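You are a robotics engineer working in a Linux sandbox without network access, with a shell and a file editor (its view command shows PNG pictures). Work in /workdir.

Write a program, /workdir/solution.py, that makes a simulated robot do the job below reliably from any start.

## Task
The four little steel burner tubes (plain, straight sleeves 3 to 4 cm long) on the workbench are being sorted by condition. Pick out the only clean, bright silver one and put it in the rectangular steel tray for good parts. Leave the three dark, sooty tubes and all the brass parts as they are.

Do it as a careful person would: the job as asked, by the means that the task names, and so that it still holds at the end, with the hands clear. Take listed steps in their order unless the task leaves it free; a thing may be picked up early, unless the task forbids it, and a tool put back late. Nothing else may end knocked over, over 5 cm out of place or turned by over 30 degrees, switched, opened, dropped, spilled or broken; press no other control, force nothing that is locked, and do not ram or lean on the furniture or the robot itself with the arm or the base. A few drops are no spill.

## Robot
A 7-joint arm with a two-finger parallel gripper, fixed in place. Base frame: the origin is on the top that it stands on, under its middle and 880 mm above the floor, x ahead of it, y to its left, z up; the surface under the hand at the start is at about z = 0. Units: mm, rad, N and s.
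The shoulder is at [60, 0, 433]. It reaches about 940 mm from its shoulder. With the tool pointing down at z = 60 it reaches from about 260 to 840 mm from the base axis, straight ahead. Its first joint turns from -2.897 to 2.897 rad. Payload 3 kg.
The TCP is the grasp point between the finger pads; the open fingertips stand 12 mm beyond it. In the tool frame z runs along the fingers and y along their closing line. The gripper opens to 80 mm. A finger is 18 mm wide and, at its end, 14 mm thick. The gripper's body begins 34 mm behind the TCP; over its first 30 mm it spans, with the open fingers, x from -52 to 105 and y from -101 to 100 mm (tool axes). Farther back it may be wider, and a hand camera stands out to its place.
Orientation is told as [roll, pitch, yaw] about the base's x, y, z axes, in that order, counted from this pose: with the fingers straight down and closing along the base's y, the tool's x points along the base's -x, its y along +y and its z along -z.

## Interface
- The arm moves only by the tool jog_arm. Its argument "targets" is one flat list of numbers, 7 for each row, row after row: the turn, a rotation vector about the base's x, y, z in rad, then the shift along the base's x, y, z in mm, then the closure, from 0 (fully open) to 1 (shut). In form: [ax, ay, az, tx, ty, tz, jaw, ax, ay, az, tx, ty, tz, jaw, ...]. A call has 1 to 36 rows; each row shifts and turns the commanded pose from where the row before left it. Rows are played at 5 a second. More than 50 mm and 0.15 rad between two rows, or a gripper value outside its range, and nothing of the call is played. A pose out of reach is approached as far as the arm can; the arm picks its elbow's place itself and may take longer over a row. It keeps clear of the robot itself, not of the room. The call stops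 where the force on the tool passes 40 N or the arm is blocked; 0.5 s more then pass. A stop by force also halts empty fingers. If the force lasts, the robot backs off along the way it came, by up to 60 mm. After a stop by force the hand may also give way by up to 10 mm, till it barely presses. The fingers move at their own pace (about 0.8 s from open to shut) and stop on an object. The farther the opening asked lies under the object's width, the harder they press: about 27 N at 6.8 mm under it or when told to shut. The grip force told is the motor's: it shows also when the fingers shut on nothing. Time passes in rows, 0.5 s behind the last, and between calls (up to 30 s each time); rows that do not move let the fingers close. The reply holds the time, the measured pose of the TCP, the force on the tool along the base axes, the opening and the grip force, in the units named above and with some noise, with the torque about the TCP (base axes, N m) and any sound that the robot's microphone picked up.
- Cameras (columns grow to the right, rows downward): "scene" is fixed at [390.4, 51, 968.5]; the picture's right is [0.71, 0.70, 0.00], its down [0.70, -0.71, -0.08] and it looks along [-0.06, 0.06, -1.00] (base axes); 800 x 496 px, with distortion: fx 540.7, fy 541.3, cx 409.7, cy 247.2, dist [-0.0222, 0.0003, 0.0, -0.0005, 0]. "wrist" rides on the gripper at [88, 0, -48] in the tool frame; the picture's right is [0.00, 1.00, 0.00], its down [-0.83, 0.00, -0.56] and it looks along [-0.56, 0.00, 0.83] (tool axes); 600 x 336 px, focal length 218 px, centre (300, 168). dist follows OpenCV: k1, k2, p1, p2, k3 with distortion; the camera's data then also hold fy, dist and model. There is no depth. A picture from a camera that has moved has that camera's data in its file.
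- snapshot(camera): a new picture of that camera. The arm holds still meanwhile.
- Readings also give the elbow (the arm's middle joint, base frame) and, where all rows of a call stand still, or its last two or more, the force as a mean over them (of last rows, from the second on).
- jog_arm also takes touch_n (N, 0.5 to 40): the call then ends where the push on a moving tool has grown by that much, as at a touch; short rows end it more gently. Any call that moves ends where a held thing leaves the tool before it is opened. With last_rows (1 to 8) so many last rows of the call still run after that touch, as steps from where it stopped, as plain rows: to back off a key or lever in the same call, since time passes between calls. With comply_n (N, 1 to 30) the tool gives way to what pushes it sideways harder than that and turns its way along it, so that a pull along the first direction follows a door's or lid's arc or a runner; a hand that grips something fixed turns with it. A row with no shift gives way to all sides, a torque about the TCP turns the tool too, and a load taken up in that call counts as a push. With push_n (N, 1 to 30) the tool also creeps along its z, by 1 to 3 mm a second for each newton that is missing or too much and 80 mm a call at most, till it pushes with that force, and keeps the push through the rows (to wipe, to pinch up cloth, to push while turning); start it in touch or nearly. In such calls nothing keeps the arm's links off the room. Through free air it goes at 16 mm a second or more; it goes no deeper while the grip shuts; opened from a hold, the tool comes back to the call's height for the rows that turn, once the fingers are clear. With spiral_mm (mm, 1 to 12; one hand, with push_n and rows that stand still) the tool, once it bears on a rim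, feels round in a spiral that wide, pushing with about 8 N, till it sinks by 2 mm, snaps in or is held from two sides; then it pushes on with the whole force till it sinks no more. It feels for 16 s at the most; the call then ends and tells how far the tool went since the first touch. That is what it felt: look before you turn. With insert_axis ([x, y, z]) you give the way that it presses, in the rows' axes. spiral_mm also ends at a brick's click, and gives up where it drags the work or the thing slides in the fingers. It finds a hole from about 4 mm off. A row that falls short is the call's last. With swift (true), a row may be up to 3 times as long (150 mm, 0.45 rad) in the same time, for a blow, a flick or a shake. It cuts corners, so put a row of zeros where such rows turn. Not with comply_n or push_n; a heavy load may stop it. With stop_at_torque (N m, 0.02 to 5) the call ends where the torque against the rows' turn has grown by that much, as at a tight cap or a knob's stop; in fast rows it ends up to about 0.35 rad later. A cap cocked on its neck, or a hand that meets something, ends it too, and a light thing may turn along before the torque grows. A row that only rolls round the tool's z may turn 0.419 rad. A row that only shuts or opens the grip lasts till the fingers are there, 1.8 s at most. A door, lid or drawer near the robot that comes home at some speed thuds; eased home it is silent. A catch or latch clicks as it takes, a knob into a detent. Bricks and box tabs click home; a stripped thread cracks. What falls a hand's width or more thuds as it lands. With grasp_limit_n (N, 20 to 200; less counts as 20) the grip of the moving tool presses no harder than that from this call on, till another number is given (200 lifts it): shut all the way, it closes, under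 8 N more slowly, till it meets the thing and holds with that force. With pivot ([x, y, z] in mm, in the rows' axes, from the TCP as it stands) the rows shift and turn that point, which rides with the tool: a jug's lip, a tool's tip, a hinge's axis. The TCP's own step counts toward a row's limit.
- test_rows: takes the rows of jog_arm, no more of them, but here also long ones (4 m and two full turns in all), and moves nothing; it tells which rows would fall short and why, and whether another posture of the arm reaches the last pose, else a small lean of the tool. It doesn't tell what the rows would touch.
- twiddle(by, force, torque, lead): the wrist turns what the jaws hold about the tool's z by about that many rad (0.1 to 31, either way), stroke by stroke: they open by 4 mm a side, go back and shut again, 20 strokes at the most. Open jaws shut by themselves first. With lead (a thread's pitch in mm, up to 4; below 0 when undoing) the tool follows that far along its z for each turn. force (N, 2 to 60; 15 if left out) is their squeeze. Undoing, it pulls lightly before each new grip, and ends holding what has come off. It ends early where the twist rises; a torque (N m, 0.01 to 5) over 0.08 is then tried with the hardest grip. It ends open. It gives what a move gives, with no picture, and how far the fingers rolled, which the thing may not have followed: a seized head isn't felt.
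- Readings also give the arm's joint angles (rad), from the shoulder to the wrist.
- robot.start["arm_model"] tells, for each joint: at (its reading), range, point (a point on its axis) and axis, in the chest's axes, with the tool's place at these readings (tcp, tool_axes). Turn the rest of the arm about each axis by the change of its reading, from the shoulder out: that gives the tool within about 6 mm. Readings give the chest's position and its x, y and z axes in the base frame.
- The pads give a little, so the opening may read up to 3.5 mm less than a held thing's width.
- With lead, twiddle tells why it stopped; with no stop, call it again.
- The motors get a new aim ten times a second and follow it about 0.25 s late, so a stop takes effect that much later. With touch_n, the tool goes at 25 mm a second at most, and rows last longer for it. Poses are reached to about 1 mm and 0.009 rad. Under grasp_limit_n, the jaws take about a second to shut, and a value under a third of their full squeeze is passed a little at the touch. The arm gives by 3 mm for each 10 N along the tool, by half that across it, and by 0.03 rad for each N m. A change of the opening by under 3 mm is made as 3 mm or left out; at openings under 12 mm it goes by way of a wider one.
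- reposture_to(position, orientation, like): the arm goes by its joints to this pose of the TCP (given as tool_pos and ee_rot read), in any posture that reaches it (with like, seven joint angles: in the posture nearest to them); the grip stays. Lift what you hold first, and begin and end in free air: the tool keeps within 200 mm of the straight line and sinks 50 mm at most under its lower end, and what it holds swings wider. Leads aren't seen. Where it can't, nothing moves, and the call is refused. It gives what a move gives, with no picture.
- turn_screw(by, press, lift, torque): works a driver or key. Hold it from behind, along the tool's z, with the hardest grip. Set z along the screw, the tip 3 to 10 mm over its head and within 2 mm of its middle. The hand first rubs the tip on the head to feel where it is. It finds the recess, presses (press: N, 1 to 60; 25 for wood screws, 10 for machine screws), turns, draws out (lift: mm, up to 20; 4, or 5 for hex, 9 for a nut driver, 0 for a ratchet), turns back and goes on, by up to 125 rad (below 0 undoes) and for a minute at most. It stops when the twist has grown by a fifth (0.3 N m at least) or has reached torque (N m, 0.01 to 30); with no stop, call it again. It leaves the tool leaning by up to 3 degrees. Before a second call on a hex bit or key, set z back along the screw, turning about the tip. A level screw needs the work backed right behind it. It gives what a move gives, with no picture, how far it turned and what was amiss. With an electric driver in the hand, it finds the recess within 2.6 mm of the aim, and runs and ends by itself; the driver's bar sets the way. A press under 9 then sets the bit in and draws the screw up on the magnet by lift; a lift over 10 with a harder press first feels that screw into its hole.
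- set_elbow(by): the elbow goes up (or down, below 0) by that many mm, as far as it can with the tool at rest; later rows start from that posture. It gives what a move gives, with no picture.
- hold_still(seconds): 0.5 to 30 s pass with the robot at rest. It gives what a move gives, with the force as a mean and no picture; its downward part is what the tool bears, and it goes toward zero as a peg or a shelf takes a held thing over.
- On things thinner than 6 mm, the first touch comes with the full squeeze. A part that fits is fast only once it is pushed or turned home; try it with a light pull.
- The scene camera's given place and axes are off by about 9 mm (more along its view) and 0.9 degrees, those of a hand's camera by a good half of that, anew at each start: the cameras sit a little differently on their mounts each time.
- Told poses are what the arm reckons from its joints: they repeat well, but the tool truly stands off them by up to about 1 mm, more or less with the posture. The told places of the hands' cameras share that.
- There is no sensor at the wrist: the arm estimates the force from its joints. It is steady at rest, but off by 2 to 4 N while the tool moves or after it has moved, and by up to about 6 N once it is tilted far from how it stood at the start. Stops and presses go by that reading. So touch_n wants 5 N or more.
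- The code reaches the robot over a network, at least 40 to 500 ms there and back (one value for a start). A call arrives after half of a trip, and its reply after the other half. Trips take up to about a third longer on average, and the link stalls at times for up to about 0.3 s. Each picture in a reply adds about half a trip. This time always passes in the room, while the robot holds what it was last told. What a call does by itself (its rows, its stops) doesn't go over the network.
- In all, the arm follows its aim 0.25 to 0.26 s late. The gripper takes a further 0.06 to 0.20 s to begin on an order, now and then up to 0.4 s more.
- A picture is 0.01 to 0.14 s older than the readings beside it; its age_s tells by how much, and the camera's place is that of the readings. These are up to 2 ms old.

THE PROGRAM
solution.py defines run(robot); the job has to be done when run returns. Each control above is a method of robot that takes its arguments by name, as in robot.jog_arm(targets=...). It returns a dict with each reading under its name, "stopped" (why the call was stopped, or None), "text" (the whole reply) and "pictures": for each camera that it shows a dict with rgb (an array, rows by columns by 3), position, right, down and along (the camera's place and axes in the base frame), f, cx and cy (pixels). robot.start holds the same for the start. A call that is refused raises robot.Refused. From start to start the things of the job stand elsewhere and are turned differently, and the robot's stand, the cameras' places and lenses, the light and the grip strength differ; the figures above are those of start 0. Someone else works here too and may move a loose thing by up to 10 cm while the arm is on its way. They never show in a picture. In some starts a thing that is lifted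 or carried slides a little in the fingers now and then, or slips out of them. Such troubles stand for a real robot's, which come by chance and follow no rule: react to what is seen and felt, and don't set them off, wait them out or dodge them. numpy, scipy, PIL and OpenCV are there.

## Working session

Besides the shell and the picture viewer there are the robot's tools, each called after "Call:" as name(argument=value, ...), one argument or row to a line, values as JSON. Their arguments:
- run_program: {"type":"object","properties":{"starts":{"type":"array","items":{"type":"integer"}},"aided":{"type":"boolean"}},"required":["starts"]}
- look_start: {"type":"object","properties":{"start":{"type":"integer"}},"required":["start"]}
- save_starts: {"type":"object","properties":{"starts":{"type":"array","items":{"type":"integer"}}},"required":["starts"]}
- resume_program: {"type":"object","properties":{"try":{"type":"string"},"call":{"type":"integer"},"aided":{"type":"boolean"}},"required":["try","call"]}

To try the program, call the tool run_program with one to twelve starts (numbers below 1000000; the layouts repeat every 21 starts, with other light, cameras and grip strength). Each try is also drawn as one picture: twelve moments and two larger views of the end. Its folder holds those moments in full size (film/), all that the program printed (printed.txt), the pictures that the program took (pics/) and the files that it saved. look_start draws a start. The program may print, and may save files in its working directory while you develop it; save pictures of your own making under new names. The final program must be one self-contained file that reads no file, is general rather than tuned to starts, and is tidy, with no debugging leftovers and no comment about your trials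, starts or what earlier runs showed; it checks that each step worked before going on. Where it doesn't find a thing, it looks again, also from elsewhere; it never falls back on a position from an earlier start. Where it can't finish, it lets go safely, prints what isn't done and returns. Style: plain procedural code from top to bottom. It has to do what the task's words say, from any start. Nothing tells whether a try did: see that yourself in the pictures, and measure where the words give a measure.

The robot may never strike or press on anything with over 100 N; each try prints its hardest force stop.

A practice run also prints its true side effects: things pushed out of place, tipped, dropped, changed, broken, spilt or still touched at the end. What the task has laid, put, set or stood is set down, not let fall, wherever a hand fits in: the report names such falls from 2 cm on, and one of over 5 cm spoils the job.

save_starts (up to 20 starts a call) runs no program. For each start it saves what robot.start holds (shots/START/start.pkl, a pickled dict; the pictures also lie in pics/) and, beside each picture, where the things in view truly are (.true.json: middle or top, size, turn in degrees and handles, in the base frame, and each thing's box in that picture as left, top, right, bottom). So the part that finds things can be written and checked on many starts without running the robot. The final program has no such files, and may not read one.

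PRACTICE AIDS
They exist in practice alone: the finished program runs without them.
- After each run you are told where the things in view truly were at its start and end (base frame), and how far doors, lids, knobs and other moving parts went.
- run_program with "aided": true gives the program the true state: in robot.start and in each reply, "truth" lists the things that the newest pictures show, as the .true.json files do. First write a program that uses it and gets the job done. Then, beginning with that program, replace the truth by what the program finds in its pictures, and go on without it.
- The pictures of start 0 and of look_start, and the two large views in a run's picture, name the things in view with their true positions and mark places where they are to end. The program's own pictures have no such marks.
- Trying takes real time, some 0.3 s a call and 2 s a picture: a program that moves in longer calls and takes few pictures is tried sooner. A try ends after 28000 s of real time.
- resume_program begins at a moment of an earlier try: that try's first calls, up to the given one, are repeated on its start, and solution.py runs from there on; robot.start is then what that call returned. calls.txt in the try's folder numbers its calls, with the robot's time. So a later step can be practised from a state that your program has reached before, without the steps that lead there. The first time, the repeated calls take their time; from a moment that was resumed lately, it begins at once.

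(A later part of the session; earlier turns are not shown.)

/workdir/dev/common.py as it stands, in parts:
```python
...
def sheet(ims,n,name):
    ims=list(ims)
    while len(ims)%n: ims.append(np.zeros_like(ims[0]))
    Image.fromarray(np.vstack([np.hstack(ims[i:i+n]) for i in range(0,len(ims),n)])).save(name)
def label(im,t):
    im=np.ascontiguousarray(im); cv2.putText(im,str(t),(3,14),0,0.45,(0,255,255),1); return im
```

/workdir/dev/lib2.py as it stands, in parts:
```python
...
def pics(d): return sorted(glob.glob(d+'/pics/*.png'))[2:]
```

Call:
run_program(
  starts=[310,311,312,313,314,315,316,317,318,319,320],
)

```text
start 310: the program ran to its end; ended at 61 s after 30 calls; force stops 0; side effects: none; picture: runs/019_start310/film.png
truly, at the start (base frame, mm): burner tube middle [326.0, 206.0, 6.0], turned 164.0 degrees; steel parts tray middle [443.0, -42.0, 11.0], turned 75.0 degrees; clamp lever middle [608.0, 210.0, 210.0], turned to 0.0 degrees (shut 0.0, open 90.0); clamp ram middle [630.0, 190.0, 170.0], slid to 0.0 (shut 0.0, open 32.0); sealing pad middle [630.0, 190.0, 103.0], slid to -0.0 (shut 0.0, open 13.0); burner tube middle [420.0, 161.0, 6.0], turned 0.0 degrees; burner tube middle [313.0, 130.0, 6.0], turned 20.0 degrees; short burner tube middle [430.0, 218.0, 7.0], turned 40.0 degrees; vent button middle [685.0, 170.0, 32.0], slid to -0.0 (shut 0.0, open 4.0); short domed cap middle [329.0, 254.0, 20.0], turned 0.0 degrees; knurled ring nut middle [271.0, 208.0, 4.0], turned 0.0 degrees; knurled ring nut middle [256.0, 209.0, 4.0], turned 0.0 degrees; knurled ring nut middle [273.0, 226.0, 4.0], turned 0.0 degrees; domed cap middle [318.0, 284.0, 24.0], turned 0.0 degrees; knurled ring nut middle [257.0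, 225.0, 4.0], turned 0.0 degrees; knurled ring nut middle [240.0, 209.0, 4.0], turned 0.0 degrees
truly, at the end (base frame, mm): burner tube middle [442.0, -43.0, 10.0], turned -180.0 degrees; steel parts tray middle [443.0, -42.0, 11.0], turned 75.0 degrees; burner tube middle [420.0, 161.0, 6.0], turned 0.0 degrees; burner tube middle [313.0, 130.0, 6.0], turned 20.0 degrees; short burner tube middle [430.0, 218.0, 7.0], turned 40.0 degrees; knurled ring nut middle [271.0, 208.0, 4.0], turned 0.0 degrees; short domed cap middle [329.0, 254.0, 20.0], turned 0.0 degrees; vent button middle [685.0, 170.0, 32.0], slid to -0.0 (shut 0.0, open 4.0); knurled ring nut middle [256.0, 209.0, 4.0], turned 0.0 degrees; threaded pipe nipple middle [202.0, 170.0, 6.0], turned 10.0 degrees; hand pump middle [730.0, 180.0, 123.0], slid to -0.0 (shut 0.0, open 40.0); knurled ring nut middle [273.0, 226.0, 4.0], turned 0.0 degrees; threaded pipe nipple middle [191.0, 162.0, 6.0], turned 11.0 degrees; knurled ring nut middle [240.0, 209.0, 4.0], turned 0.0 degrees; knurled ring nut middle [257.0, 225.0, 4.0], turned 0.0 degrees; threaded pipe nipple middle [178.0, 160.0, 6.0], turned 10.0 degrees
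truly, parts that move: clamp lever turns from 0 (shut) to 90 (open) degrees: 0 at the start, 0 to 0 on the way, 0 at the end; clamp ram slides from 0 (shut) to 32 (open) mm: 0 at the start, 0 to 0 on the way, 0 at the end; sealing pad slides from 0 (shut) to 13 (open) mm: -0 at the start, -0 to -0 on the way, -0 at the end; vent button slides from 0 (shut) to 4 (open) mm: -0 at the start, -0 to -0 on the way, -0 at the end; hand pump slides from 0 (shut) to 40 (open) mm: -0 at the start, -0 to -0 on the way, -0 at the end
Done: the clean tube lies in the tray.

start 311: the program ran to its end; ended at 71 s after 32 calls; force stops 0; side effects: none; picture: runs/019_start311/film.png
truly, at the start (base frame, mm): burner tube middle [226.0, 256.0, 6.0], turned 164.0 degrees; steel parts tray middle [468.0, 69.0, 11.0], turned 85.0 degrees; clamp lever middle [508.0, 260.0, 210.0], turned to 0.0 degrees (shut 0.0, open 90.0); clamp ram middle [530.0, 240.0, 170.0], slid to 0.0 (shut 0.0, open 32.0); sealing pad middle [530.0, 240.0, 103.0], slid to -0.0 (shut 0.0, open 13.0); hand pump middle [630.0, 230.0, 123.0], slid to -0.0 (shut 0.0, open 40.0); vent button middle [585.0, 220.0, 32.0], slid to -0.0 (shut 0.0, open 4.0); burner tube middle [320.0, 211.0, 6.0], turned 0.0 degrees; short burner tube middle [330.0, 268.0, 7.0], turned 40.0 degrees; lid of the wax tin middle [720.0, 180.0, 20.0], turned 0.0 degrees; tin of wax middle [720.0, 180.0, 11.0], turned 0.0 degrees; burner tube middle [213.0, 180.0, 6.0], turned 20.0 degrees; short domed cap middle [229.0, 304.0, 20.0], turned 0.0 degrees
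truly, at the end (base frame, mm): burner tube middle [466.0, 70.0, 10.0], turned 178.0 degrees; steel parts tray middle [468.0, 69.0, 11.0], turned 85.0 degrees; clamp ram middle [530.0, 240.0, 170.0], slid to 0.0 (shut 0.0, open 32.0); clamp lever middle [508.0, 260.0, 210.0], turned to 0.0 degrees (shut 0.0, open 90.0); sealing pad middle [530.0, 240.0, 103.0], slid to -0.0 (shut 0.0, open 13.0); hand pump middle [630.0, 230.0, 123.0], slid to -0.0 (shut 0.0, open 40.0); vent button middle [585.0, 220.0, 32.0], slid to -0.0 (shut 0.0, open 4.0); burner tube middle [320.0, 211.0, 6.0], turned 0.0 degrees; gauge needle middle [608.0, 298.0, 103.0], turned to -0.0 degrees (shut 0.0, open 275.0); short burner tube middle [330.0, 268.0, 7.0], turned 40.0 degrees; lid of the wax tin middle [720.0, 180.0, 20.0], turned 0.0 degrees; tin of wax middle [720.0, 180.0, 11.0], turned 0.0 degrees; burner tube middle [213.0, 180.0, 6.0], turned 20.0 degrees; short domed cap middle [229.0, 304.0, 20.0], turned 0.0 degrees; knurled ring nut middle [171.0, 258.0, 4.0], turned 0.0 degrees; domed cap middle [218.0, 334.0, 24.0], turned 0.0 degrees
truly, parts that move: clamp lever turns from 0 (shut) to 90 (open) degrees: 0 at the start, 0 to 0 on the way, 0 at the end; clamp ram slides from 0 (shut) to 32 (open) mm: 0 at the start, 0 to 0 on the way, 0 at the end; sealing pad slides from 0 (shut) to 13 (open) mm: -0 at the start, -0 to -0 on the way, -0 at the end; hand pump slides from 0 (shut) to 40 (open) mm: -0 at the start, -0 to -0 on the way, -0 at the end; vent button slides from 0 (shut) to 4 (open) mm: -0 at the start, -0 to -0 on the way, -0 at the end; gauge needle turns from 0 (shut) to 275 (open) degrees: -0 at the start, -0 to -0 on the way, -0 at the end
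Done: the clean tube lies in the tray.

start 312: the program ran to its end; ended at 60 s after 30 calls; force stops 0; side effects: none; picture: runs/019_start312/film.png
truly, at the start (base frame, mm): burner tube middle [276.0, 256.0, 6.0], turned 164.0 degrees; steel parts tray middle [396.0, 4.0, 11.0], turned -102.0 degrees; clamp ram middle [580.0, 240.0, 170.0], slid to 0.0 (shut 0.0, open 32.0)
truly, at the end (base frame, mm): burner tube middle [394.0, 2.0, 10.0], turned -180.0 degrees; steel parts tray middle [396.0, 4.0, 11.0], turned -102.0 degrees; burner tube middle [370.0, 211.0, 6.0], turned 0.0 degrees; burner tube middle [263.0, 180.0, 6.0], turned 20.0 degrees; clamp ram middle [580.0, 240.0, 170.0], slid to 0.0 (shut 0.0, open 32.0); clamp lever middle [558.0, 260.0, 210.0], turned to 0.0 degrees (shut 0.0, open 90.0); short burner tube middle [380.0, 268.0, 7.0], turned 40.0 degrees; knurled ring nut middle [221.0, 258.0, 4.0], turned 0.0 degrees; vent button middle [635.0, 220.0, 32.0], slid to -0.0 (shut 0.0, open 4.0); short domed cap middle [279.0, 304.0, 20.0], turned 0.0 degrees; knurled ring nut middle [206.0, 259.0, 4.0], turned 0.0 degrees; hand pump middle [680.0, 230.0, 123.0], slid to -0.0 (shut 0.0, open 40.0); threaded pipe nipple middle [152.0, 220.0, 6.0], turned 10.0 degrees; knurled ring nut middle [223.0, 276.0, 4.0], turned 0.0 degrees; threaded pipe nipple middle [141.0, 212.0, 6.0], turned 11.0 degrees; knurled ring nut middle [190.0, 259.0, 4.0], turned 0.0 degrees
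truly, parts that move: clamp ram slides from 0 (shut) to 32 (open) mm: 0 at the start, 0 to 0 on the way, 0 at the end; clamp lever turns from 0 (shut) to 90 (open) degrees: 0 at the start, 0 to 0 on the way, 0 at the end; vent button slides from 0 (shut) to 4 (open) mm: -0 at the start, -0 to -0 on the way, -0 at the end; hand pump slides from 0 (shut) to 40 (open) mm: -0 at the start, -0 to -0 on the way, -0 at the end
Done: the clean tube lies in the tray.

start 313: the program ran to its end; ended at 70 s after 32 calls; force stops 0; side effects: none; picture: runs/019_start313/film.png
truly, at the start (base frame, mm): burner tube middle [326.0, 206.0, 6.0], turned 164.0 degrees; steel parts tray middle [586.0, -50.0, 11.0], turned 105.0 degrees; clamp lever middle [608.0, 210.0, 210.0], turned to 0.0 degrees (shut 0.0, open 90.0); clamp ram middle [630.0, 190.0, 170.0], slid to 0.0 (shut 0.0, open 32.0); sealing pad middle [630.0, 190.0, 103.0], slid to -0.0 (shut 0.0, open 13.0); burner tube middle [420.0, 161.0, 6.0], turned 0.0 degrees; short burner tube middle [430.0, 218.0, 7.0], turned 40.0 degrees; hand pump middle [730.0, 180.0, 123.0], slid to -0.0 (shut 0.0, open 40.0); gauge needle middle [708.0, 248.0, 103.0], turned to -0.0 degrees (shut 0.0, open 275.0); vent button middle [685.0, 170.0, 32.0], slid to -0.0 (shut 0.0, open 4.0); burner tube middle [313.0, 130.0, 6.0], turned 20.0 degrees; short domed cap middle [329.0, 254.0, 20.0], turned 0.0 degrees; domed cap middle [318.0, 284.0, 24.0], turned 0.0 degrees; knurled ring nut middle [271.0, 208.0, 4.0], turned 0.0 degrees; knurled ring nut middle [273.0, 226.0, 4.0], turned 0.0 degrees; domed cap middle [282.0, 293.0, 25.0], turned 0.0 degrees
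truly, at the end (base frame, mm): burner tube middle [587.0, -57.0, 10.0], turned -176.0 degrees; steel parts tray middle [586.0, -50.0, 11.0], turned 106.0 degrees; clamp ram middle [630.0, 190.0, 170.0], slid to 0.0 (shut 0.0, open 32.0); clamp lever middle [608.0, 210.0, 210.0], turned to 0.0 degrees (shut 0.0, open 90.0); sealing pad middle [630.0, 190.0, 103.0], slid to -0.0 (shut 0.0, open 13.0); hand pump middle [730.0, 180.0, 123.0], slid to -0.0 (shut 0.0, open 40.0); vent button middle [685.0, 170.0, 32.0], slid to -0.0 (shut 0.0, open 4.0); burner tube middle [420.0, 161.0, 6.0], turned 0.0 degrees; gauge needle middle [708.0, 248.0, 103.0], turned to -0.0 degrees (shut 0.0, open 275.0); lid of the wax tin middle [820.0, 130.0, 20.0], turned 0.0 degrees; tin of wax middle [820.0, 130.0, 11.0], turned 0.0 degrees; short burner tube middle [430.0, 218.0, 7.0], turned 40.0 degrees; burner tube middle [313.0, 130.0, 6.0], turned 20.0 degrees; short domed cap middle [329.0, 254.0, 20.0], turned 0.0 degrees
truly, parts that move: clamp lever turns from 0 (shut) to 90 (open) degrees: 0 at the start, 0 to 0 on the way, 0 at the end; clamp ram slides from 0 (shut) to 32 (open) mm: 0 at the start, 0 to 0 on the way, 0 at the end; sealing pad slides from 0 (shut) to 13 (open) mm: -0 at the start, -0 to -0 on the way, -0 at the end; hand pump slides from 0 (shut) to 40 (open) mm: -0 at the start, -0 to -0 on the way, -0 at the end; gauge needle turns from 0 (shut) to 275 (open) degrees: -0 at the start, -0 to -0 on the way, -0 at the end; vent button slides from 0 (shut) to 4 (open) mm: -0 at the start, -0 to -0 on the way, -0 at the end
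Done: the clean tube lies in the tray.

start 314: the program ran to its end; ended at 66 s after 30 calls; force stops 0; side effects: none; picture: runs/019_start314/film.png
truly, at the start (base frame, mm): burner tube middle [276.0, 206.0, 6.0], turned 164.0 degrees; steel parts tray middle [592.0, -77.0, 11.0], turned 3.0 degrees; 19 mm spanner middle [263.0, 606.0, 399.0], turned -102.0 degrees; top left small parts cabinet drawer middle [495.0, 543.0, 248.0], slid to 0.0 (shut 0.0, open 125.0); second left small parts cabinet drawer middle [495.0, 543.0, 175.0], slid to 0.0 (shut 0.0, open 125.0); domed cap middle [268.0, 284.0, 24.0], turned 0.0 degrees; domed cap middle [232.0, 293.0, 25.0], turned 0.0 degrees; domed cap middle [196.0, 294.0, 25.0], turned 0.0 degrees; perforated disc middle [263.0, 357.0, 1.0], turned 0.0 degrees; short domed cap middle [279.0, 254.0, 20.0], turned 0.0 degrees; domed cap middle [165.0, 294.0, 26.0], turned 0.0 degrees; air chamber middle [143.0, 334.0, 21.0], turned -33.0 degrees; third left small parts cabinet drawer middle [495.0, 543.0, 102.0], slid to 0.0 (shut 0.0, open 125.0); clamp lever middle [558.0, 210.0, 210.0], turned to 0.0 degrees (shut 0.0, open 90.0); top second small parts cabinet drawer middle [592.0, 543.0, 248.0], slid to 0.0 (shut 0.0, open 125.0); knurled ring nut middle [220.0, 242.0, 4.0], turned 0.0 degrees
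truly, at the end (base frame, mm): burner tube middle [590.0, -85.0, 10.0], turned -68.0 degrees; steel parts tray middle [592.0, -77.0, 11.0], turned 3.0 degrees; clamp ram middle [580.0, 190.0, 170.0], slid to 0.0 (shut 0.0, open 32.0); hand pump middle [680.0, 180.0, 123.0], slid to -0.0 (shut 0.0, open 40.0); sealing pad middle [580.0, 190.0, 103.0], slid to -0.0 (shut 0.0, open 13.0); clamp lever middle [558.0, 210.0, 210.0], turned to 0.0 degrees (shut 0.0, open 90.0); vent button middle [635.0, 170.0, 32.0], slid to -0.0 (shut 0.0, open 4.0); lid of the wax tin middle [770.0, 130.0, 20.0], turned 0.0 degrees; tin of wax middle [770.0, 130.0, 11.0], turned 0.0 degrees; gauge needle middle [658.0, 248.0, 103.0], turned to -0.0 degrees (shut 0.0, open 275.0); burner tube middle [370.0, 161.0, 6.0], turned 0.0 degrees; short burner tube middle [380.0, 218.0, 7.0], turned 40.0 degrees; burner tube middle [263.0, 130.0, 6.0], turned 20.0 degrees
truly, parts that move: top left small parts cabinet drawer slides from 0 (shut) to 125 (open) mm: 0 at the start, 0 to 0 on the way, 0 at the end; second left small parts cabinet drawer slides from 0 (shut) to 125 (open) mm: 0 at the start, 0 to 0 on the way, 0 at the end; third left small parts cabinet drawer slides from 0 (shut) to 125 (open) mm: 0 at the start, 0 to 0 on the way, 0 at the end; clamp lever turns from 0 (shut) to 90 (open) degrees: 0 at the start, 0 to 0 on the way, 0 at the end; top second small parts cabinet drawer slides from 0 (shut) to 125 (open) mm: 0 at the start, 0 to 0 on the way, 0 at the end; vent button slides from 0 (shut) to 4 (open) mm: -0 at the start, -0 to -0 on the way, -0 at the end; hand pump slides from 0 (shut) to 40 (open) mm: -0 at the start, -0 to -0 on the way, -0 at the end; clamp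 ram slides from 0 (shut) to 32 (open) mm: 0 at the start, 0 to 0 on the way, 0 at the end
Done: the clean tube lies in the tray.

start 315: the program ran to its end; ended at 70 s after 31 calls; force stops 0; side effects: none; picture: runs/019_start315/film.png
truly, at the start (base frame, mm): burner tube middle [276.0, 206.0, 6.0], turned 164.0 degrees; steel parts tray middle [566.0, -10.0, 11.0], turned 136.0 degrees; clamp lever middle [558.0, 210.0, 210.0], turned to 0.0 degrees (shut 0.0, open 90.0); clamp ram middle [580.0, 190.0, 170.0], slid to 0.0 (shut 0.0, open 32.0)
truly, at the end (base frame, mm): burner tube middle [563.0, -10.0, 10.0], turned 180.0 degrees; steel parts tray middle [566.0, -10.0, 11.0], turned 136.0 degrees; clamp ram middle [580.0, 190.0, 170.0], slid to 0.0 (shut 0.0, open 32.0); clamp lever middle [558.0, 210.0, 210.0], turned to 0.0 degrees (shut 0.0, open 90.0); sealing pad middle [580.0, 190.0, 103.0], slid to -0.0 (shut 0.0, open 13.0); hand pump middle [680.0, 180.0, 123.0], slid to -0.0 (shut 0.0, open 40.0); vent button middle [635.0, 170.0, 32.0], slid to -0.0 (shut 0.0, open 4.0); gauge needle middle [658.0, 248.0, 103.0], turned to -0.0 degrees (shut 0.0, open 275.0); lid of the wax tin middle [770.0, 130.0, 20.0], turned 0.0 degrees; tin of wax middle [770.0, 130.0, 11.0], turned 0.0 degrees; burner tube middle [370.0, 161.0, 6.0], turned 0.0 degrees; short burner tube middle [380.0, 218.0, 7.0], turned 40.0 degrees; burner tube middle [263.0, 130.0, 6.0], turned 20.0 degrees; brass wire wheel middle [860.0, 280.0, 135.0], turned to 0.0 degrees (shut 0.0, open 360.0); short domed cap middle [279.0, 254.0, 20.0], turned 0.0 degrees; domed cap middle [268.0, 284.0, 24.0], turned 0.0 degrees
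truly, parts that move: clamp lever turns from 0 (shut) to 90 (open) degrees: 0 at the start, 0 to 0 on the way, 0 at the end; clamp ram slides from 0 (shut) to 32 (open) mm: 0 at the start, 0 to 0 on the way, 0 at the end; sealing pad slides from 0 (shut) to 13 (open) mm: -0 at the start, -0 to -0 on the way, -0 at the end; hand pump slides from 0 (shut) to 40 (open) mm: -0 at the start, -0 to -0 on the way, -0 at the end; vent button slides from 0 (shut) to 4 (open) mm: -0 at the start, -0 to -0 on the way, -0 at the end; gauge needle turns from 0 (shut) to 275 (open) degrees: -0 at the start, -0 to -0 on the way, -0 at the end; brass wire wheel turns from 0 (shut) to 360 (open) degrees: 0 at the start, 0 to 0 on the way, 0 at the end
Done: the clean tube lies in the tray.

start 316: the program ran to its end; ended at 64 s after 30 calls; force stops 0; side effects: none; picture: runs/019_start316/film.png
truly, at the start (base frame, mm): burner tube middle [326.0, 206.0, 6.0], turned 164.0 degrees; steel parts tray middle [704.0, -50.0, 11.0], turned 89.0 degrees; clamp lever middle [608.0, 210.0, 210.0], turned to 0.0 degrees (shut 0.0, open 90.0); clamp ram middle [630.0, 190.0, 170.0], slid to 0.0 (shut 0.0, open 32.0); sealing pad middle [630.0, 190.0, 103.0], slid to -0.0 (shut 0.0, open 13.0); short burner tube middle [430.0, 218.0, 7.0], turned 40.0 degrees; hand pump middle [730.0, 180.0, 123.0], slid to -0.0 (shut 0.0, open 40.0); burner tube middle [420.0, 161.0, 6.0], turned 0.0 degrees; short domed cap middle [329.0, 254.0, 20.0], turned 0.0 degrees; top left small parts cabinet drawer middle [544.0, 543.0, 248.0], slid to 0.0 (shut 0.0, open 125.0); vent button middle [685.0, 170.0, 32.0], slid to -0.0 (shut 0.0, open 4.0); domed cap middle [318.0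, 284.0, 24.0], turned 0.0 degrees; second left small parts cabinet drawer middle [544.0, 543.0, 175.0], slid to 0.0 (shut 0.0, open 125.0); top second small parts cabinet drawer middle [642.0, 543.0, 248.0], slid to 0.0 (shut 0.0, open 125.0); domed cap middle [282.0, 293.0, 25.0], turned 0.0 degrees; washer middle [531.0, 523.0, 86.0], turned -175.0 degrees
truly, at the end (base frame, mm): burner tube middle [703.0, -51.0, 10.0], turned -180.0 degrees; steel parts tray middle [704.0, -50.0, 11.0], turned 89.0 degrees; hand pump middle [730.0, 180.0, 123.0], slid to -0.0 (shut 0.0, open 40.0); clamp ram middle [630.0, 190.0, 170.0], slid to 0.0 (shut 0.0, open 32.0); sealing pad middle [630.0, 190.0, 103.0], slid to -0.0 (shut 0.0, open 13.0); clamp lever middle [608.0, 210.0, 210.0], turned to 0.0 degrees (shut 0.0, open 90.0); vent button middle [685.0, 170.0, 32.0], slid to -0.0 (shut 0.0, open 4.0); lid of the wax tin middle [820.0, 130.0, 20.0], turned 0.0 degrees; tin of wax middle [820.0, 130.0, 11.0], turned 0.0 degrees; gauge needle middle [708.0, 248.0, 103.0], turned to -0.0 degrees (shut 0.0, open 275.0); brass wire wheel middle [910.0, 280.0, 135.0], turned to 0.0 degrees (shut 0.0, open 360.0); brass tube brush middle [1089.0, 10.0, 7.0], turned -8.0 degrees; burner tube middle [420.0, 161.0, 6.0], turned 0.0 degrees; short burner tube middle [430.0, 218.0, 7.0], turned 40.0 degrees; polisher start button middle [1037.0, 209.0, 48.0], slid to -0.0 (shut 0.0, open 4.0)
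truly, parts that move: clamp lever turns from 0 (shut) to 90 (open) degrees: 0 at the start, 0 to 0 on the way, 0 at the end; clamp ram slides from 0 (shut) to 32 (open) mm: 0 at the start, 0 to 0 on the way, 0 at the end; sealing pad slides from 0 (shut) to 13 (open) mm: -0 at the start, -0 to -0 on the way, -0 at the end; hand pump slides from 0 (shut) to 40 (open) mm: -0 at the start, -0 to -0 on the way, -0 at the end; top left small parts cabinet drawer slides from 0 (shut) to 125 (open) mm: 0 at the start, 0 to 0 on the way, 0 at the end; vent button slides from 0 (shut) to 4 (open) mm: -0 at the start, -0 to -0 on the way, -0 at the end; second left small parts cabinet drawer slides from 0 (shut) to 125 (open) mm: 0 at the start, 0 to 0 on the way, 0 at the end; top second small parts cabinet drawer slides from 0 (shut) to 125 (open) mm: 0 at the start, 0 to 0 on the way, 0 at the end
Done: the clean tube lies in the tray.

start 317: the program ran to its end; ended at 67 s after 32 calls; force stops 0; side effects: none; picture: runs/019_start317/film.png
truly, at the start (base frame, mm): burner tube middle [276.0, 206.0, 6.0], turned 164.0 degrees; steel parts tray middle [524.0, -46.0, 11.0], turned 77.0 degrees; clamp lever middle [558.0, 210.0, 210.0], turned to 0.0 degrees (shut 0.0, open 90.0); clamp ram middle [580.0, 190.0, 170.0], slid to 0.0 (shut 0.0, open 32.0); sealing pad middle [580.0, 190.0, 103.0], slid to -0.0 (shut 0.0, open 13.0); hand pump middle [680.0, 180.0, 123.0], slid to -0.0 (shut 0.0, open 40.0); burner tube middle [370.0, 161.0, 6.0], turned 0.0 degrees; vent button middle [635.0, 170.0, 32.0], slid to -0.0 (shut 0.0, open 4.0); burner tube middle [263.0, 130.0, 6.0], turned 20.0 degrees; gauge needle middle [658.0, 248.0,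 103.0], turned to -0.0 degrees (shut 0.0, open 275.0); short burner tube middle [380.0, 218.0, 7.0], turned 40.0 degrees
truly, at the end (base frame, mm): burner tube middle [521.0, -46.0, 10.0], turned 177.0 degrees; steel parts tray middle [524.0, -46.0, 11.0], turned 77.0 degrees; clamp ram middle [580.0, 190.0, 170.0], slid to 0.0 (shut 0.0, open 32.0); clamp lever middle [558.0, 210.0, 210.0], turned to 0.0 degrees (shut 0.0, open 90.0); sealing pad middle [580.0, 190.0, 103.0], slid to -0.0 (shut 0.0, open 13.0); hand pump middle [680.0, 180.0, 123.0], slid to -0.0 (shut 0.0, open 40.0); vent button middle [635.0, 170.0, 32.0], slid to -0.0 (shut 0.0, open 4.0); burner tube middle [370.0, 161.0, 6.0], turned 0.0 degrees; gauge needle middle [658.0, 248.0, 103.0], turned to -0.0 degrees (shut 0.0, open 275.0); lid of the wax tin middle [770.0, 130.0, 20.0], turned 0.0 degrees; short burner tube middle [380.0, 218.0, 7.0], turned 40.0 degrees; tin of wax middle [770.0, 130.0, 11.0], turned 0.0 degrees; burner tube middle [263.0, 130.0, 6.0], turned 20.0 degrees; short domed cap middle [279.0, 254.0, 20.0], turned 0.0 degrees; knurled ring nut middle [221.0, 208.0, 4.0], turned 0.0 degrees; knurled ring nut middle [223.0, 226.0, 4.0], turned 0.0 degrees
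truly, parts that move: clamp lever turns from 0 (shut) to 90 (open) degrees: 0 at the start, 0 to 0 on the way, 0 at the end; clamp ram slides from 0 (shut) to 32 (open) mm: 0 at the start, 0 to 0 on the way, 0 at the end; sealing pad slides from 0 (shut) to 13 (open) mm: -0 at the start, -0 to -0 on the way, -0 at the end; hand pump slides from 0 (shut) to 40 (open) mm: -0 at the start, -0 to -0 on the way, -0 at the end; vent button slides from 0 (shut) to 4 (open) mm: -0 at the start, -0 to -0 on the way, -0 at the end; gauge needle turns from 0 (shut) to 275 (open) degrees: -0 at the start, -0 to -0 on the way, -0 at the end
Done: the clean tube lies in the tray.

start 318: the program ran to its end; ended at 68 s after 32 calls; force stops 0; side effects: none; picture: runs/019_start318/film.png
truly, at the start (base frame, mm): burner tube middle [226.0, 256.0, 6.0], turned 164.0 degrees; steel parts tray middle [468.0, 13.0, 11.0], turned 65.0 degrees; top left small parts cabinet drawer middle [444.0, 593.0, 248.0], slid to 0.0 (shut 0.0, open 125.0); second left small parts cabinet drawer middle [444.0, 593.0, 175.0], slid to 0.0 (shut 0.0, open 125.0); domed cap middle [218.0, 334.0, 24.0], turned 0.0 degrees; third left small parts cabinet drawer middle [444.0, 593.0, 102.0], slid to 0.0 (shut 0.0, open 125.0); domed cap middle [182.0, 343.0, 25.0], turned 0.0 degrees; perforated disc middle [213.0, 407.0, 1.0], turned 0.0 degrees; clamp lever middle [508.0, 260.0, 210.0], turned to 0.0 degrees (shut 0.0, open 90.0); short domed cap middle [229.0, 304.0, 20.0], turned 0.0 degrees; domed cap middle [146.0, 344.0, 25.0], turned 0.0 degrees; top second small parts cabinet drawer middle [542.0, 593.0, 248.0], slid to 0.0 (shut 0.0, open 125.0); domed cap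 middle [115.0, 344.0, 26.0], turned 0.0 degrees; second second small parts cabinet drawer middle [542.0, 593.0, 175.0], slid to 0.0 (shut 0.0, open 125.0); air chamber middle [93.0, 384.0, 21.0], turned -33.0 degrees; short burner tube middle [330.0, 268.0, 7.0], turned 40.0 degrees
truly, at the end (base frame, mm): burner tube middle [469.0, 7.0, 10.0], turned -172.0 degrees; steel parts tray middle [468.0, 13.0, 11.0], turned 65.0 degrees; clamp ram middle [530.0, 240.0, 170.0], slid to 0.0 (shut 0.0, open 32.0); clamp lever middle [508.0, 260.0, 210.0], turned to 0.0 degrees (shut 0.0, open 90.0); sealing pad middle [530.0, 240.0, 103.0], slid to -0.0 (shut 0.0, open 13.0); hand pump middle [630.0, 230.0, 123.0], slid to -0.0 (shut 0.0, open 40.0); vent button middle [585.0, 220.0, 32.0], slid to -0.0 (shut 0.0, open 4.0); burner tube middle [320.0, 211.0, 6.0], turned 0.0 degrees; gauge needle middle [608.0, 298.0, 103.0], turned to -0.0 degrees (shut 0.0, open 275.0); lid of the wax tin middle [720.0, 180.0, 20.0], turned 0.0 degrees; short burner tube middle [330.0, 268.0, 7.0], turned 40.0 degrees; tin of wax middle [720.0, 180.0, 11.0], turned 0.0 degrees; burner tube middle [213.0, 180.0, 6.0], turned 20.0 degrees; short domed cap middle [229.0, 304.0, 20.0], turned 0.0 degrees; knurled ring nut middle [171.0, 258.0, 4.0], turned 0.0 degrees; knurled ring nut middle [173.0, 276.0, 4.0], turned 0.0 degrees
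truly, parts that move: top left small parts cabinet drawer slides from 0 (shut) to 125 (open) mm: 0 at the start, 0 to 0 on the way, 0 at the end; second left small parts cabinet drawer slides from 0 (shut) to 125 (open) mm: 0 at the start, 0 to 0 on the way, 0 at the end; third left small parts cabinet drawer slides from 0 (shut) to 125 (open) mm: 0 at the start, 0 to 0 on the way, 0 at the end; clamp lever turns from 0 (shut) to 90 (open) degrees: 0 at the start, 0 to 0 on the way, 0 at the end; top second small parts cabinet drawer slides from 0 (shut) to 125 (open) mm: 0 at the start, 0 to 0 on the way, 0 at the end; second second small parts cabinet drawer slides from 0 (shut) to 125 (open) mm: 0 at the start, 0 to 0 on the way, 0 at the end; clamp ram slides from 0 (shut) to 32 (open) mm: 0 at the start, 0 to 0 on the way, 0 at the end; vent button slides from 0 (shut) to 4 (open) mm: -0 at the start, -0 to -0 on the way, -0 at the end
Done: the clean tube lies in the tray.

start 319: the program ran to its end; ended at 68 s after 30 calls; force stops 0; side effects: none; picture: runs/019_start319/film.png
truly, at the start (base frame, mm): burner tube middle [326.0, 206.0, 6.0], turned 164.0 degrees; steel parts tray middle [582.0, 13.0, 11.0], turned 150.0 degrees; clamp lever middle [608.0, 210.0, 210.0], turned to 0.0 degrees (shut 0.0, open 90.0); domed cap middle [318.0, 284.0, 24.0], turned 0.0 degrees; short domed cap middle [329.0, 254.0, 20.0], turned 0.0 degrees; domed cap middle [282.0, 293.0, 25.0], turned 0.0 degrees; domed cap middle [246.0, 294.0, 25.0], turned 0.0 degrees; short burner tube middle [430.0, 218.0, 7.0], turned 40.0 degrees; domed cap middle [215.0, 294.0, 26.0], turned 0.0 degrees; perforated disc middle [313.0, 357.0, 1.0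], turned 0.0 degrees; clamp ram middle [630.0, 190.0, 170.0], slid to 0.0 (shut 0.0, open 32.0); knurled ring nut middle [270.0, 242.0, 4.0], turned 0.0 degrees; knurled ring nut middle [273.0, 226.0, 4.0], turned 0.0 degrees; top left small parts cabinet drawer middle [544.0, 543.0, 248.0], slid to 0.0 (shut 0.0, open 125.0); knurled ring nut middle [254.0, 241.0, 4.0], turned 0.0 degrees; knurled ring nut middle [271.0, 208.0, 4.0], turned 0.0 degrees
truly, at the end (base frame, mm): burner tube middle [581.0, 10.0, 10.0], turned 176.0 degrees; steel parts tray middle [582.0, 13.0, 11.0], turned 150.0 degrees; clamp ram middle [630.0, 190.0, 170.0], slid to 0.0 (shut 0.0, open 32.0); clamp lever middle [608.0, 210.0, 210.0], turned to 0.0 degrees (shut 0.0, open 90.0); sealing pad middle [630.0, 190.0, 103.0], slid to -0.0 (shut 0.0, open 13.0); hand pump middle [730.0, 180.0, 123.0], slid to -0.0 (shut 0.0, open 40.0); vent button middle [685.0, 170.0, 32.0], slid to -0.0 (shut 0.0, open 4.0); gauge needle middle [708.0, 248.0, 103.0], turned to -0.0 degrees (shut 0.0, open 275.0); burner tube middle [420.0, 161.0, 6.0], turned 0.0 degrees; lid of the wax tin middle [820.0, 130.0, 20.0], turned 0.0 degrees; short burner tube middle [430.0, 218.0, 7.0], turned 40.0 degrees; tin of wax middle [820.0, 130.0, 11.0], turned 0.0 degrees; burner tube middle [313.0, 130.0, 6.0], turned 20.0 degrees; short domed cap middle [329.0, 254.0, 20.0], turned 0.0 degrees; knurled ring nut middle [271.0, 208.0, 4.0], turned 0.0 degrees; domed cap middle [318.0, 284.0, 24.0], turned 0.0 degrees
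truly, parts that move: clamp lever turns from 0 (shut) to 90 (open) degrees: 0 at the start, 0 to 0 on the way, 0 at the end; clamp ram slides from 0 (shut) to 32 (open) mm: 0 at the start, 0 to 0 on the way, 0 at the end; top left small parts cabinet drawer slides from 0 (shut) to 125 (open) mm: 0 at the start, 0 to 0 on the way, 0 at the end; second left small parts cabinet drawer slides from 0 (shut) to 125 (open) mm: 0 at the start, 0 to 0 on the way, 0 at the end; sealing pad slides from 0 (shut) to 13 (open) mm: -0 at the start, -0 to -0 on the way, -0 at the end; vent button slides from 0 (shut) to 4 (open) mm: -0 at the start, -0 to -0 on the way, -0 at the end; hand pump slides from 0 (shut) to 40 (open) mm: -0 at the start, -0 to -0 on the way, -0 at the end; gauge needle turns from 0 (shut) to 275 (open) degrees: -0 at the start, -0 to -0 on the way, -0 at the end
Done: the clean tube lies in the tray.

start 320: the program ran to its end; ended at 66 s after 32 calls; force stops 0; side effects: none; picture: runs/019_start320/film.png
truly, at the start (base frame, mm): burner tube middle [276.0, 206.0, 6.0], turned 164.0 degrees; steel parts tray middle [553.0, -4.0, 11.0], turned -165.0 degrees; clamp lever middle [558.0, 210.0, 210.0], turned to 0.0 degrees (shut 0.0, open 90.0); clamp ram middle [580.0, 190.0, 170.0], slid to 0.0 (shut 0.0, open 32.0); sealing pad middle [580.0, 190.0, 103.0], slid to -0.0 (shut 0.0, open 13.0); gauge needle middle [658.0, 248.0, 103.0], turned to -0.0 degrees (shut 0.0, open 275.0); hand pump middle [680.0, 180.0, 123.0], slid to -0.0 (shut 0.0, open 40.0); short burner tube middle [380.0, 218.0, 7.0], turned 40.0 degrees; second left small parts cabinet drawer middle [494.0, 543.0, 175.0], slid to 0.0 (shut 0.0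, open 125.0); top second small parts cabinet drawer middle [592.0, 543.0, 248.0], slid to 0.0 (shut 0.0, open 125.0); vent button middle [635.0, 170.0, 32.0], slid to -0.0 (shut 0.0, open 4.0); second second small parts cabinet drawer middle [592.0, 543.0, 175.0], slid to 0.0 (shut 0.0, open 125.0); burner tube middle [370.0, 161.0, 6.0], turned 0.0 degrees; washer middle [481.0, 523.0, 86.0], turned -175.0 degrees; third left small parts cabinet drawer middle [494.0, 543.0, 102.0], slid to 0.0 (shut 0.0, open 125.0); short domed cap middle [279.0, 254.0, 20.0], turned 0.0 degrees
truly, at the end (base frame, mm): burner tube middle [554.0, -8.0, 10.0], turned -180.0 degrees; steel parts tray middle [553.0, -4.0, 11.0], turned -165.0 degrees; clamp ram middle [580.0, 190.0, 170.0], slid to 0.0 (shut 0.0, open 32.0); clamp lever middle [558.0, 210.0, 210.0], turned to 0.0 degrees (shut 0.0, open 90.0); sealing pad middle [580.0, 190.0, 103.0], slid to -0.0 (shut 0.0, open 13.0); hand pump middle [680.0, 180.0, 123.0], slid to -0.0 (shut 0.0, open 40.0); vent button middle [635.0, 170.0, 32.0], slid to -0.0 (shut 0.0, open 4.0); gauge needle middle [658.0, 248.0, 103.0], turned to -0.0 degrees (shut 0.0, open 275.0); lid of the wax tin middle [770.0, 130.0, 20.0], turned 0.0 degrees; burner tube middle [370.0, 161.0, 6.0], turned 0.0 degrees; tin of wax middle [770.0, 130.0, 11.0], turned 0.0 degrees; short burner tube middle [380.0, 218.0, 7.0], turned 40.0 degrees; burner tube middle [263.0, 130.0, 6.0], turned 20.0 degrees; short domed cap middle [279.0, 254.0, 20.0], turned 0.0 degrees; brass wire wheel middle [860.0, 280.0, 135.0], turned to 0.0 degrees (shut 0.0, open 360.0); knurled ring nut middle [221.0, 208.0, 4.0], turned 0.0 degrees
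truly, parts that move: clamp lever turns from 0 (shut) to 90 (open) degrees: 0 at the start, 0 to 0 on the way, 0 at the end; clamp ram slides from 0 (shut) to 32 (open) mm: 0 at the start, 0 to 0 on the way, 0 at the end; sealing pad slides from 0 (shut) to 13 (open) mm: -0 at the start, -0 to -0 on the way, -0 at the end; gauge needle turns from 0 (shut) to 275 (open) degrees: -0 at the start, -0 to -0 on the way, -0 at the end; hand pump slides from 0 (shut) to 40 (open) mm: -0 at the start, -0 to -0 on the way, -0 at the end; second left small parts cabinet drawer slides from 0 (shut) to 125 (open) mm: 0 at the start, 0 to 0 on the way, 0 at the end; top second small parts cabinet drawer slides from 0 (shut) to 125 (open) mm: 0 at the start, 0 to 0 on the way, 0 at the end; vent button slides from 0 (shut) to 4 (open) mm: -0 at the start, -0 to -0 on the way, -0 at the end
Done: the clean tube lies in the tray.
```

```bash
cd /workdir/dev && python3 - <<'EOF'
from lib2 import *
from common import sheet,label
ims=[]
for d in sorted(glob.glob('/workdir/runs/01[89]_*')):
    P=pics(d); s=d.split('start')[-1]
    held=cv2.resize(np.array(Image.open(P[-2]).convert('RGB'))[196:316,230:370],(160,137))
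    end=cv2.resize(np.array(Image.open(P[-1]).convert('RGB'))[10:210,200:400],(160,160))
    ims.append(label(np.vstack([held,end]),s))
sheet(ims,8,'w.png')
EOF
cmp /workdir/solution.py /workdir/dev/clean.py && echo "solution.py is the tested tidy file"
```

```text
solution.py is the tested tidy file
```

View /workdir/dev/w.png

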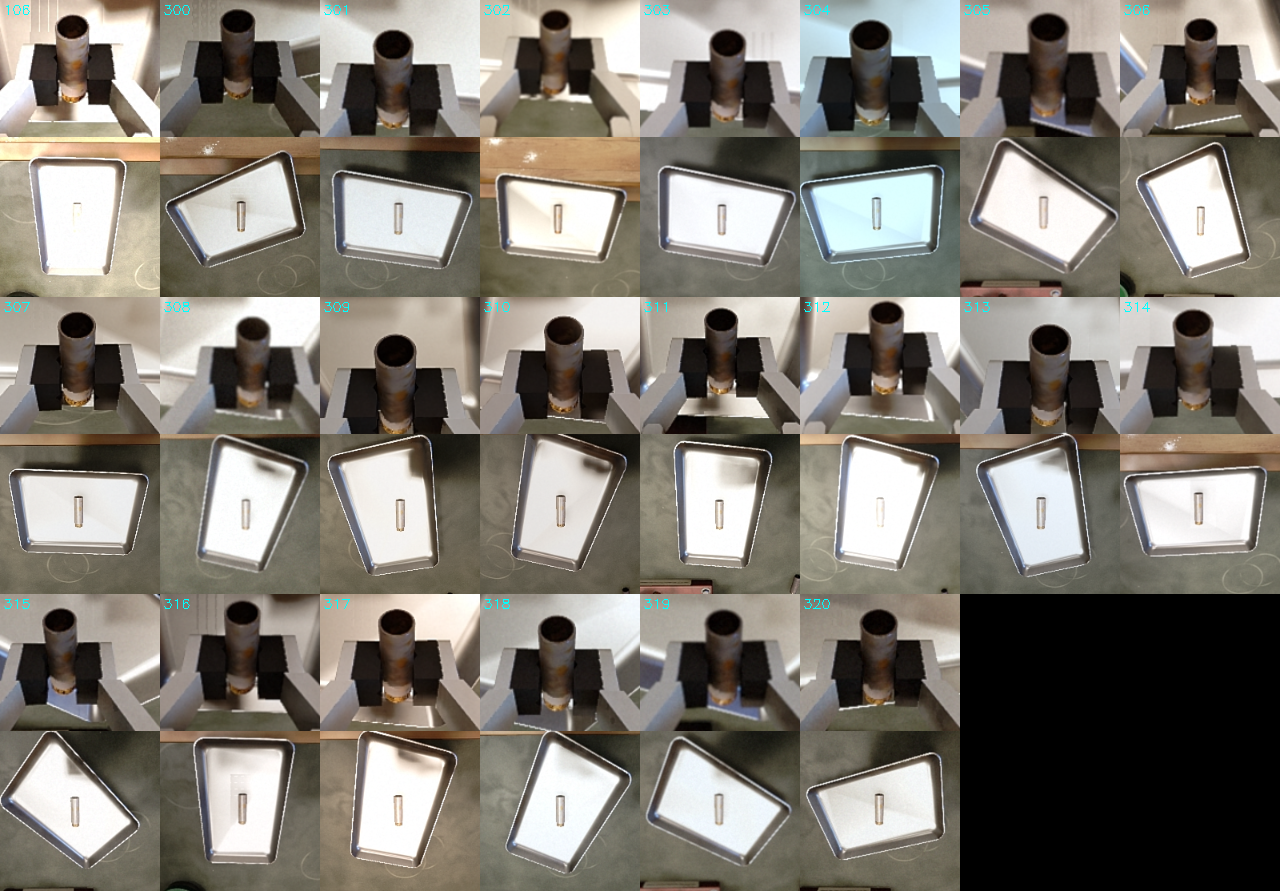

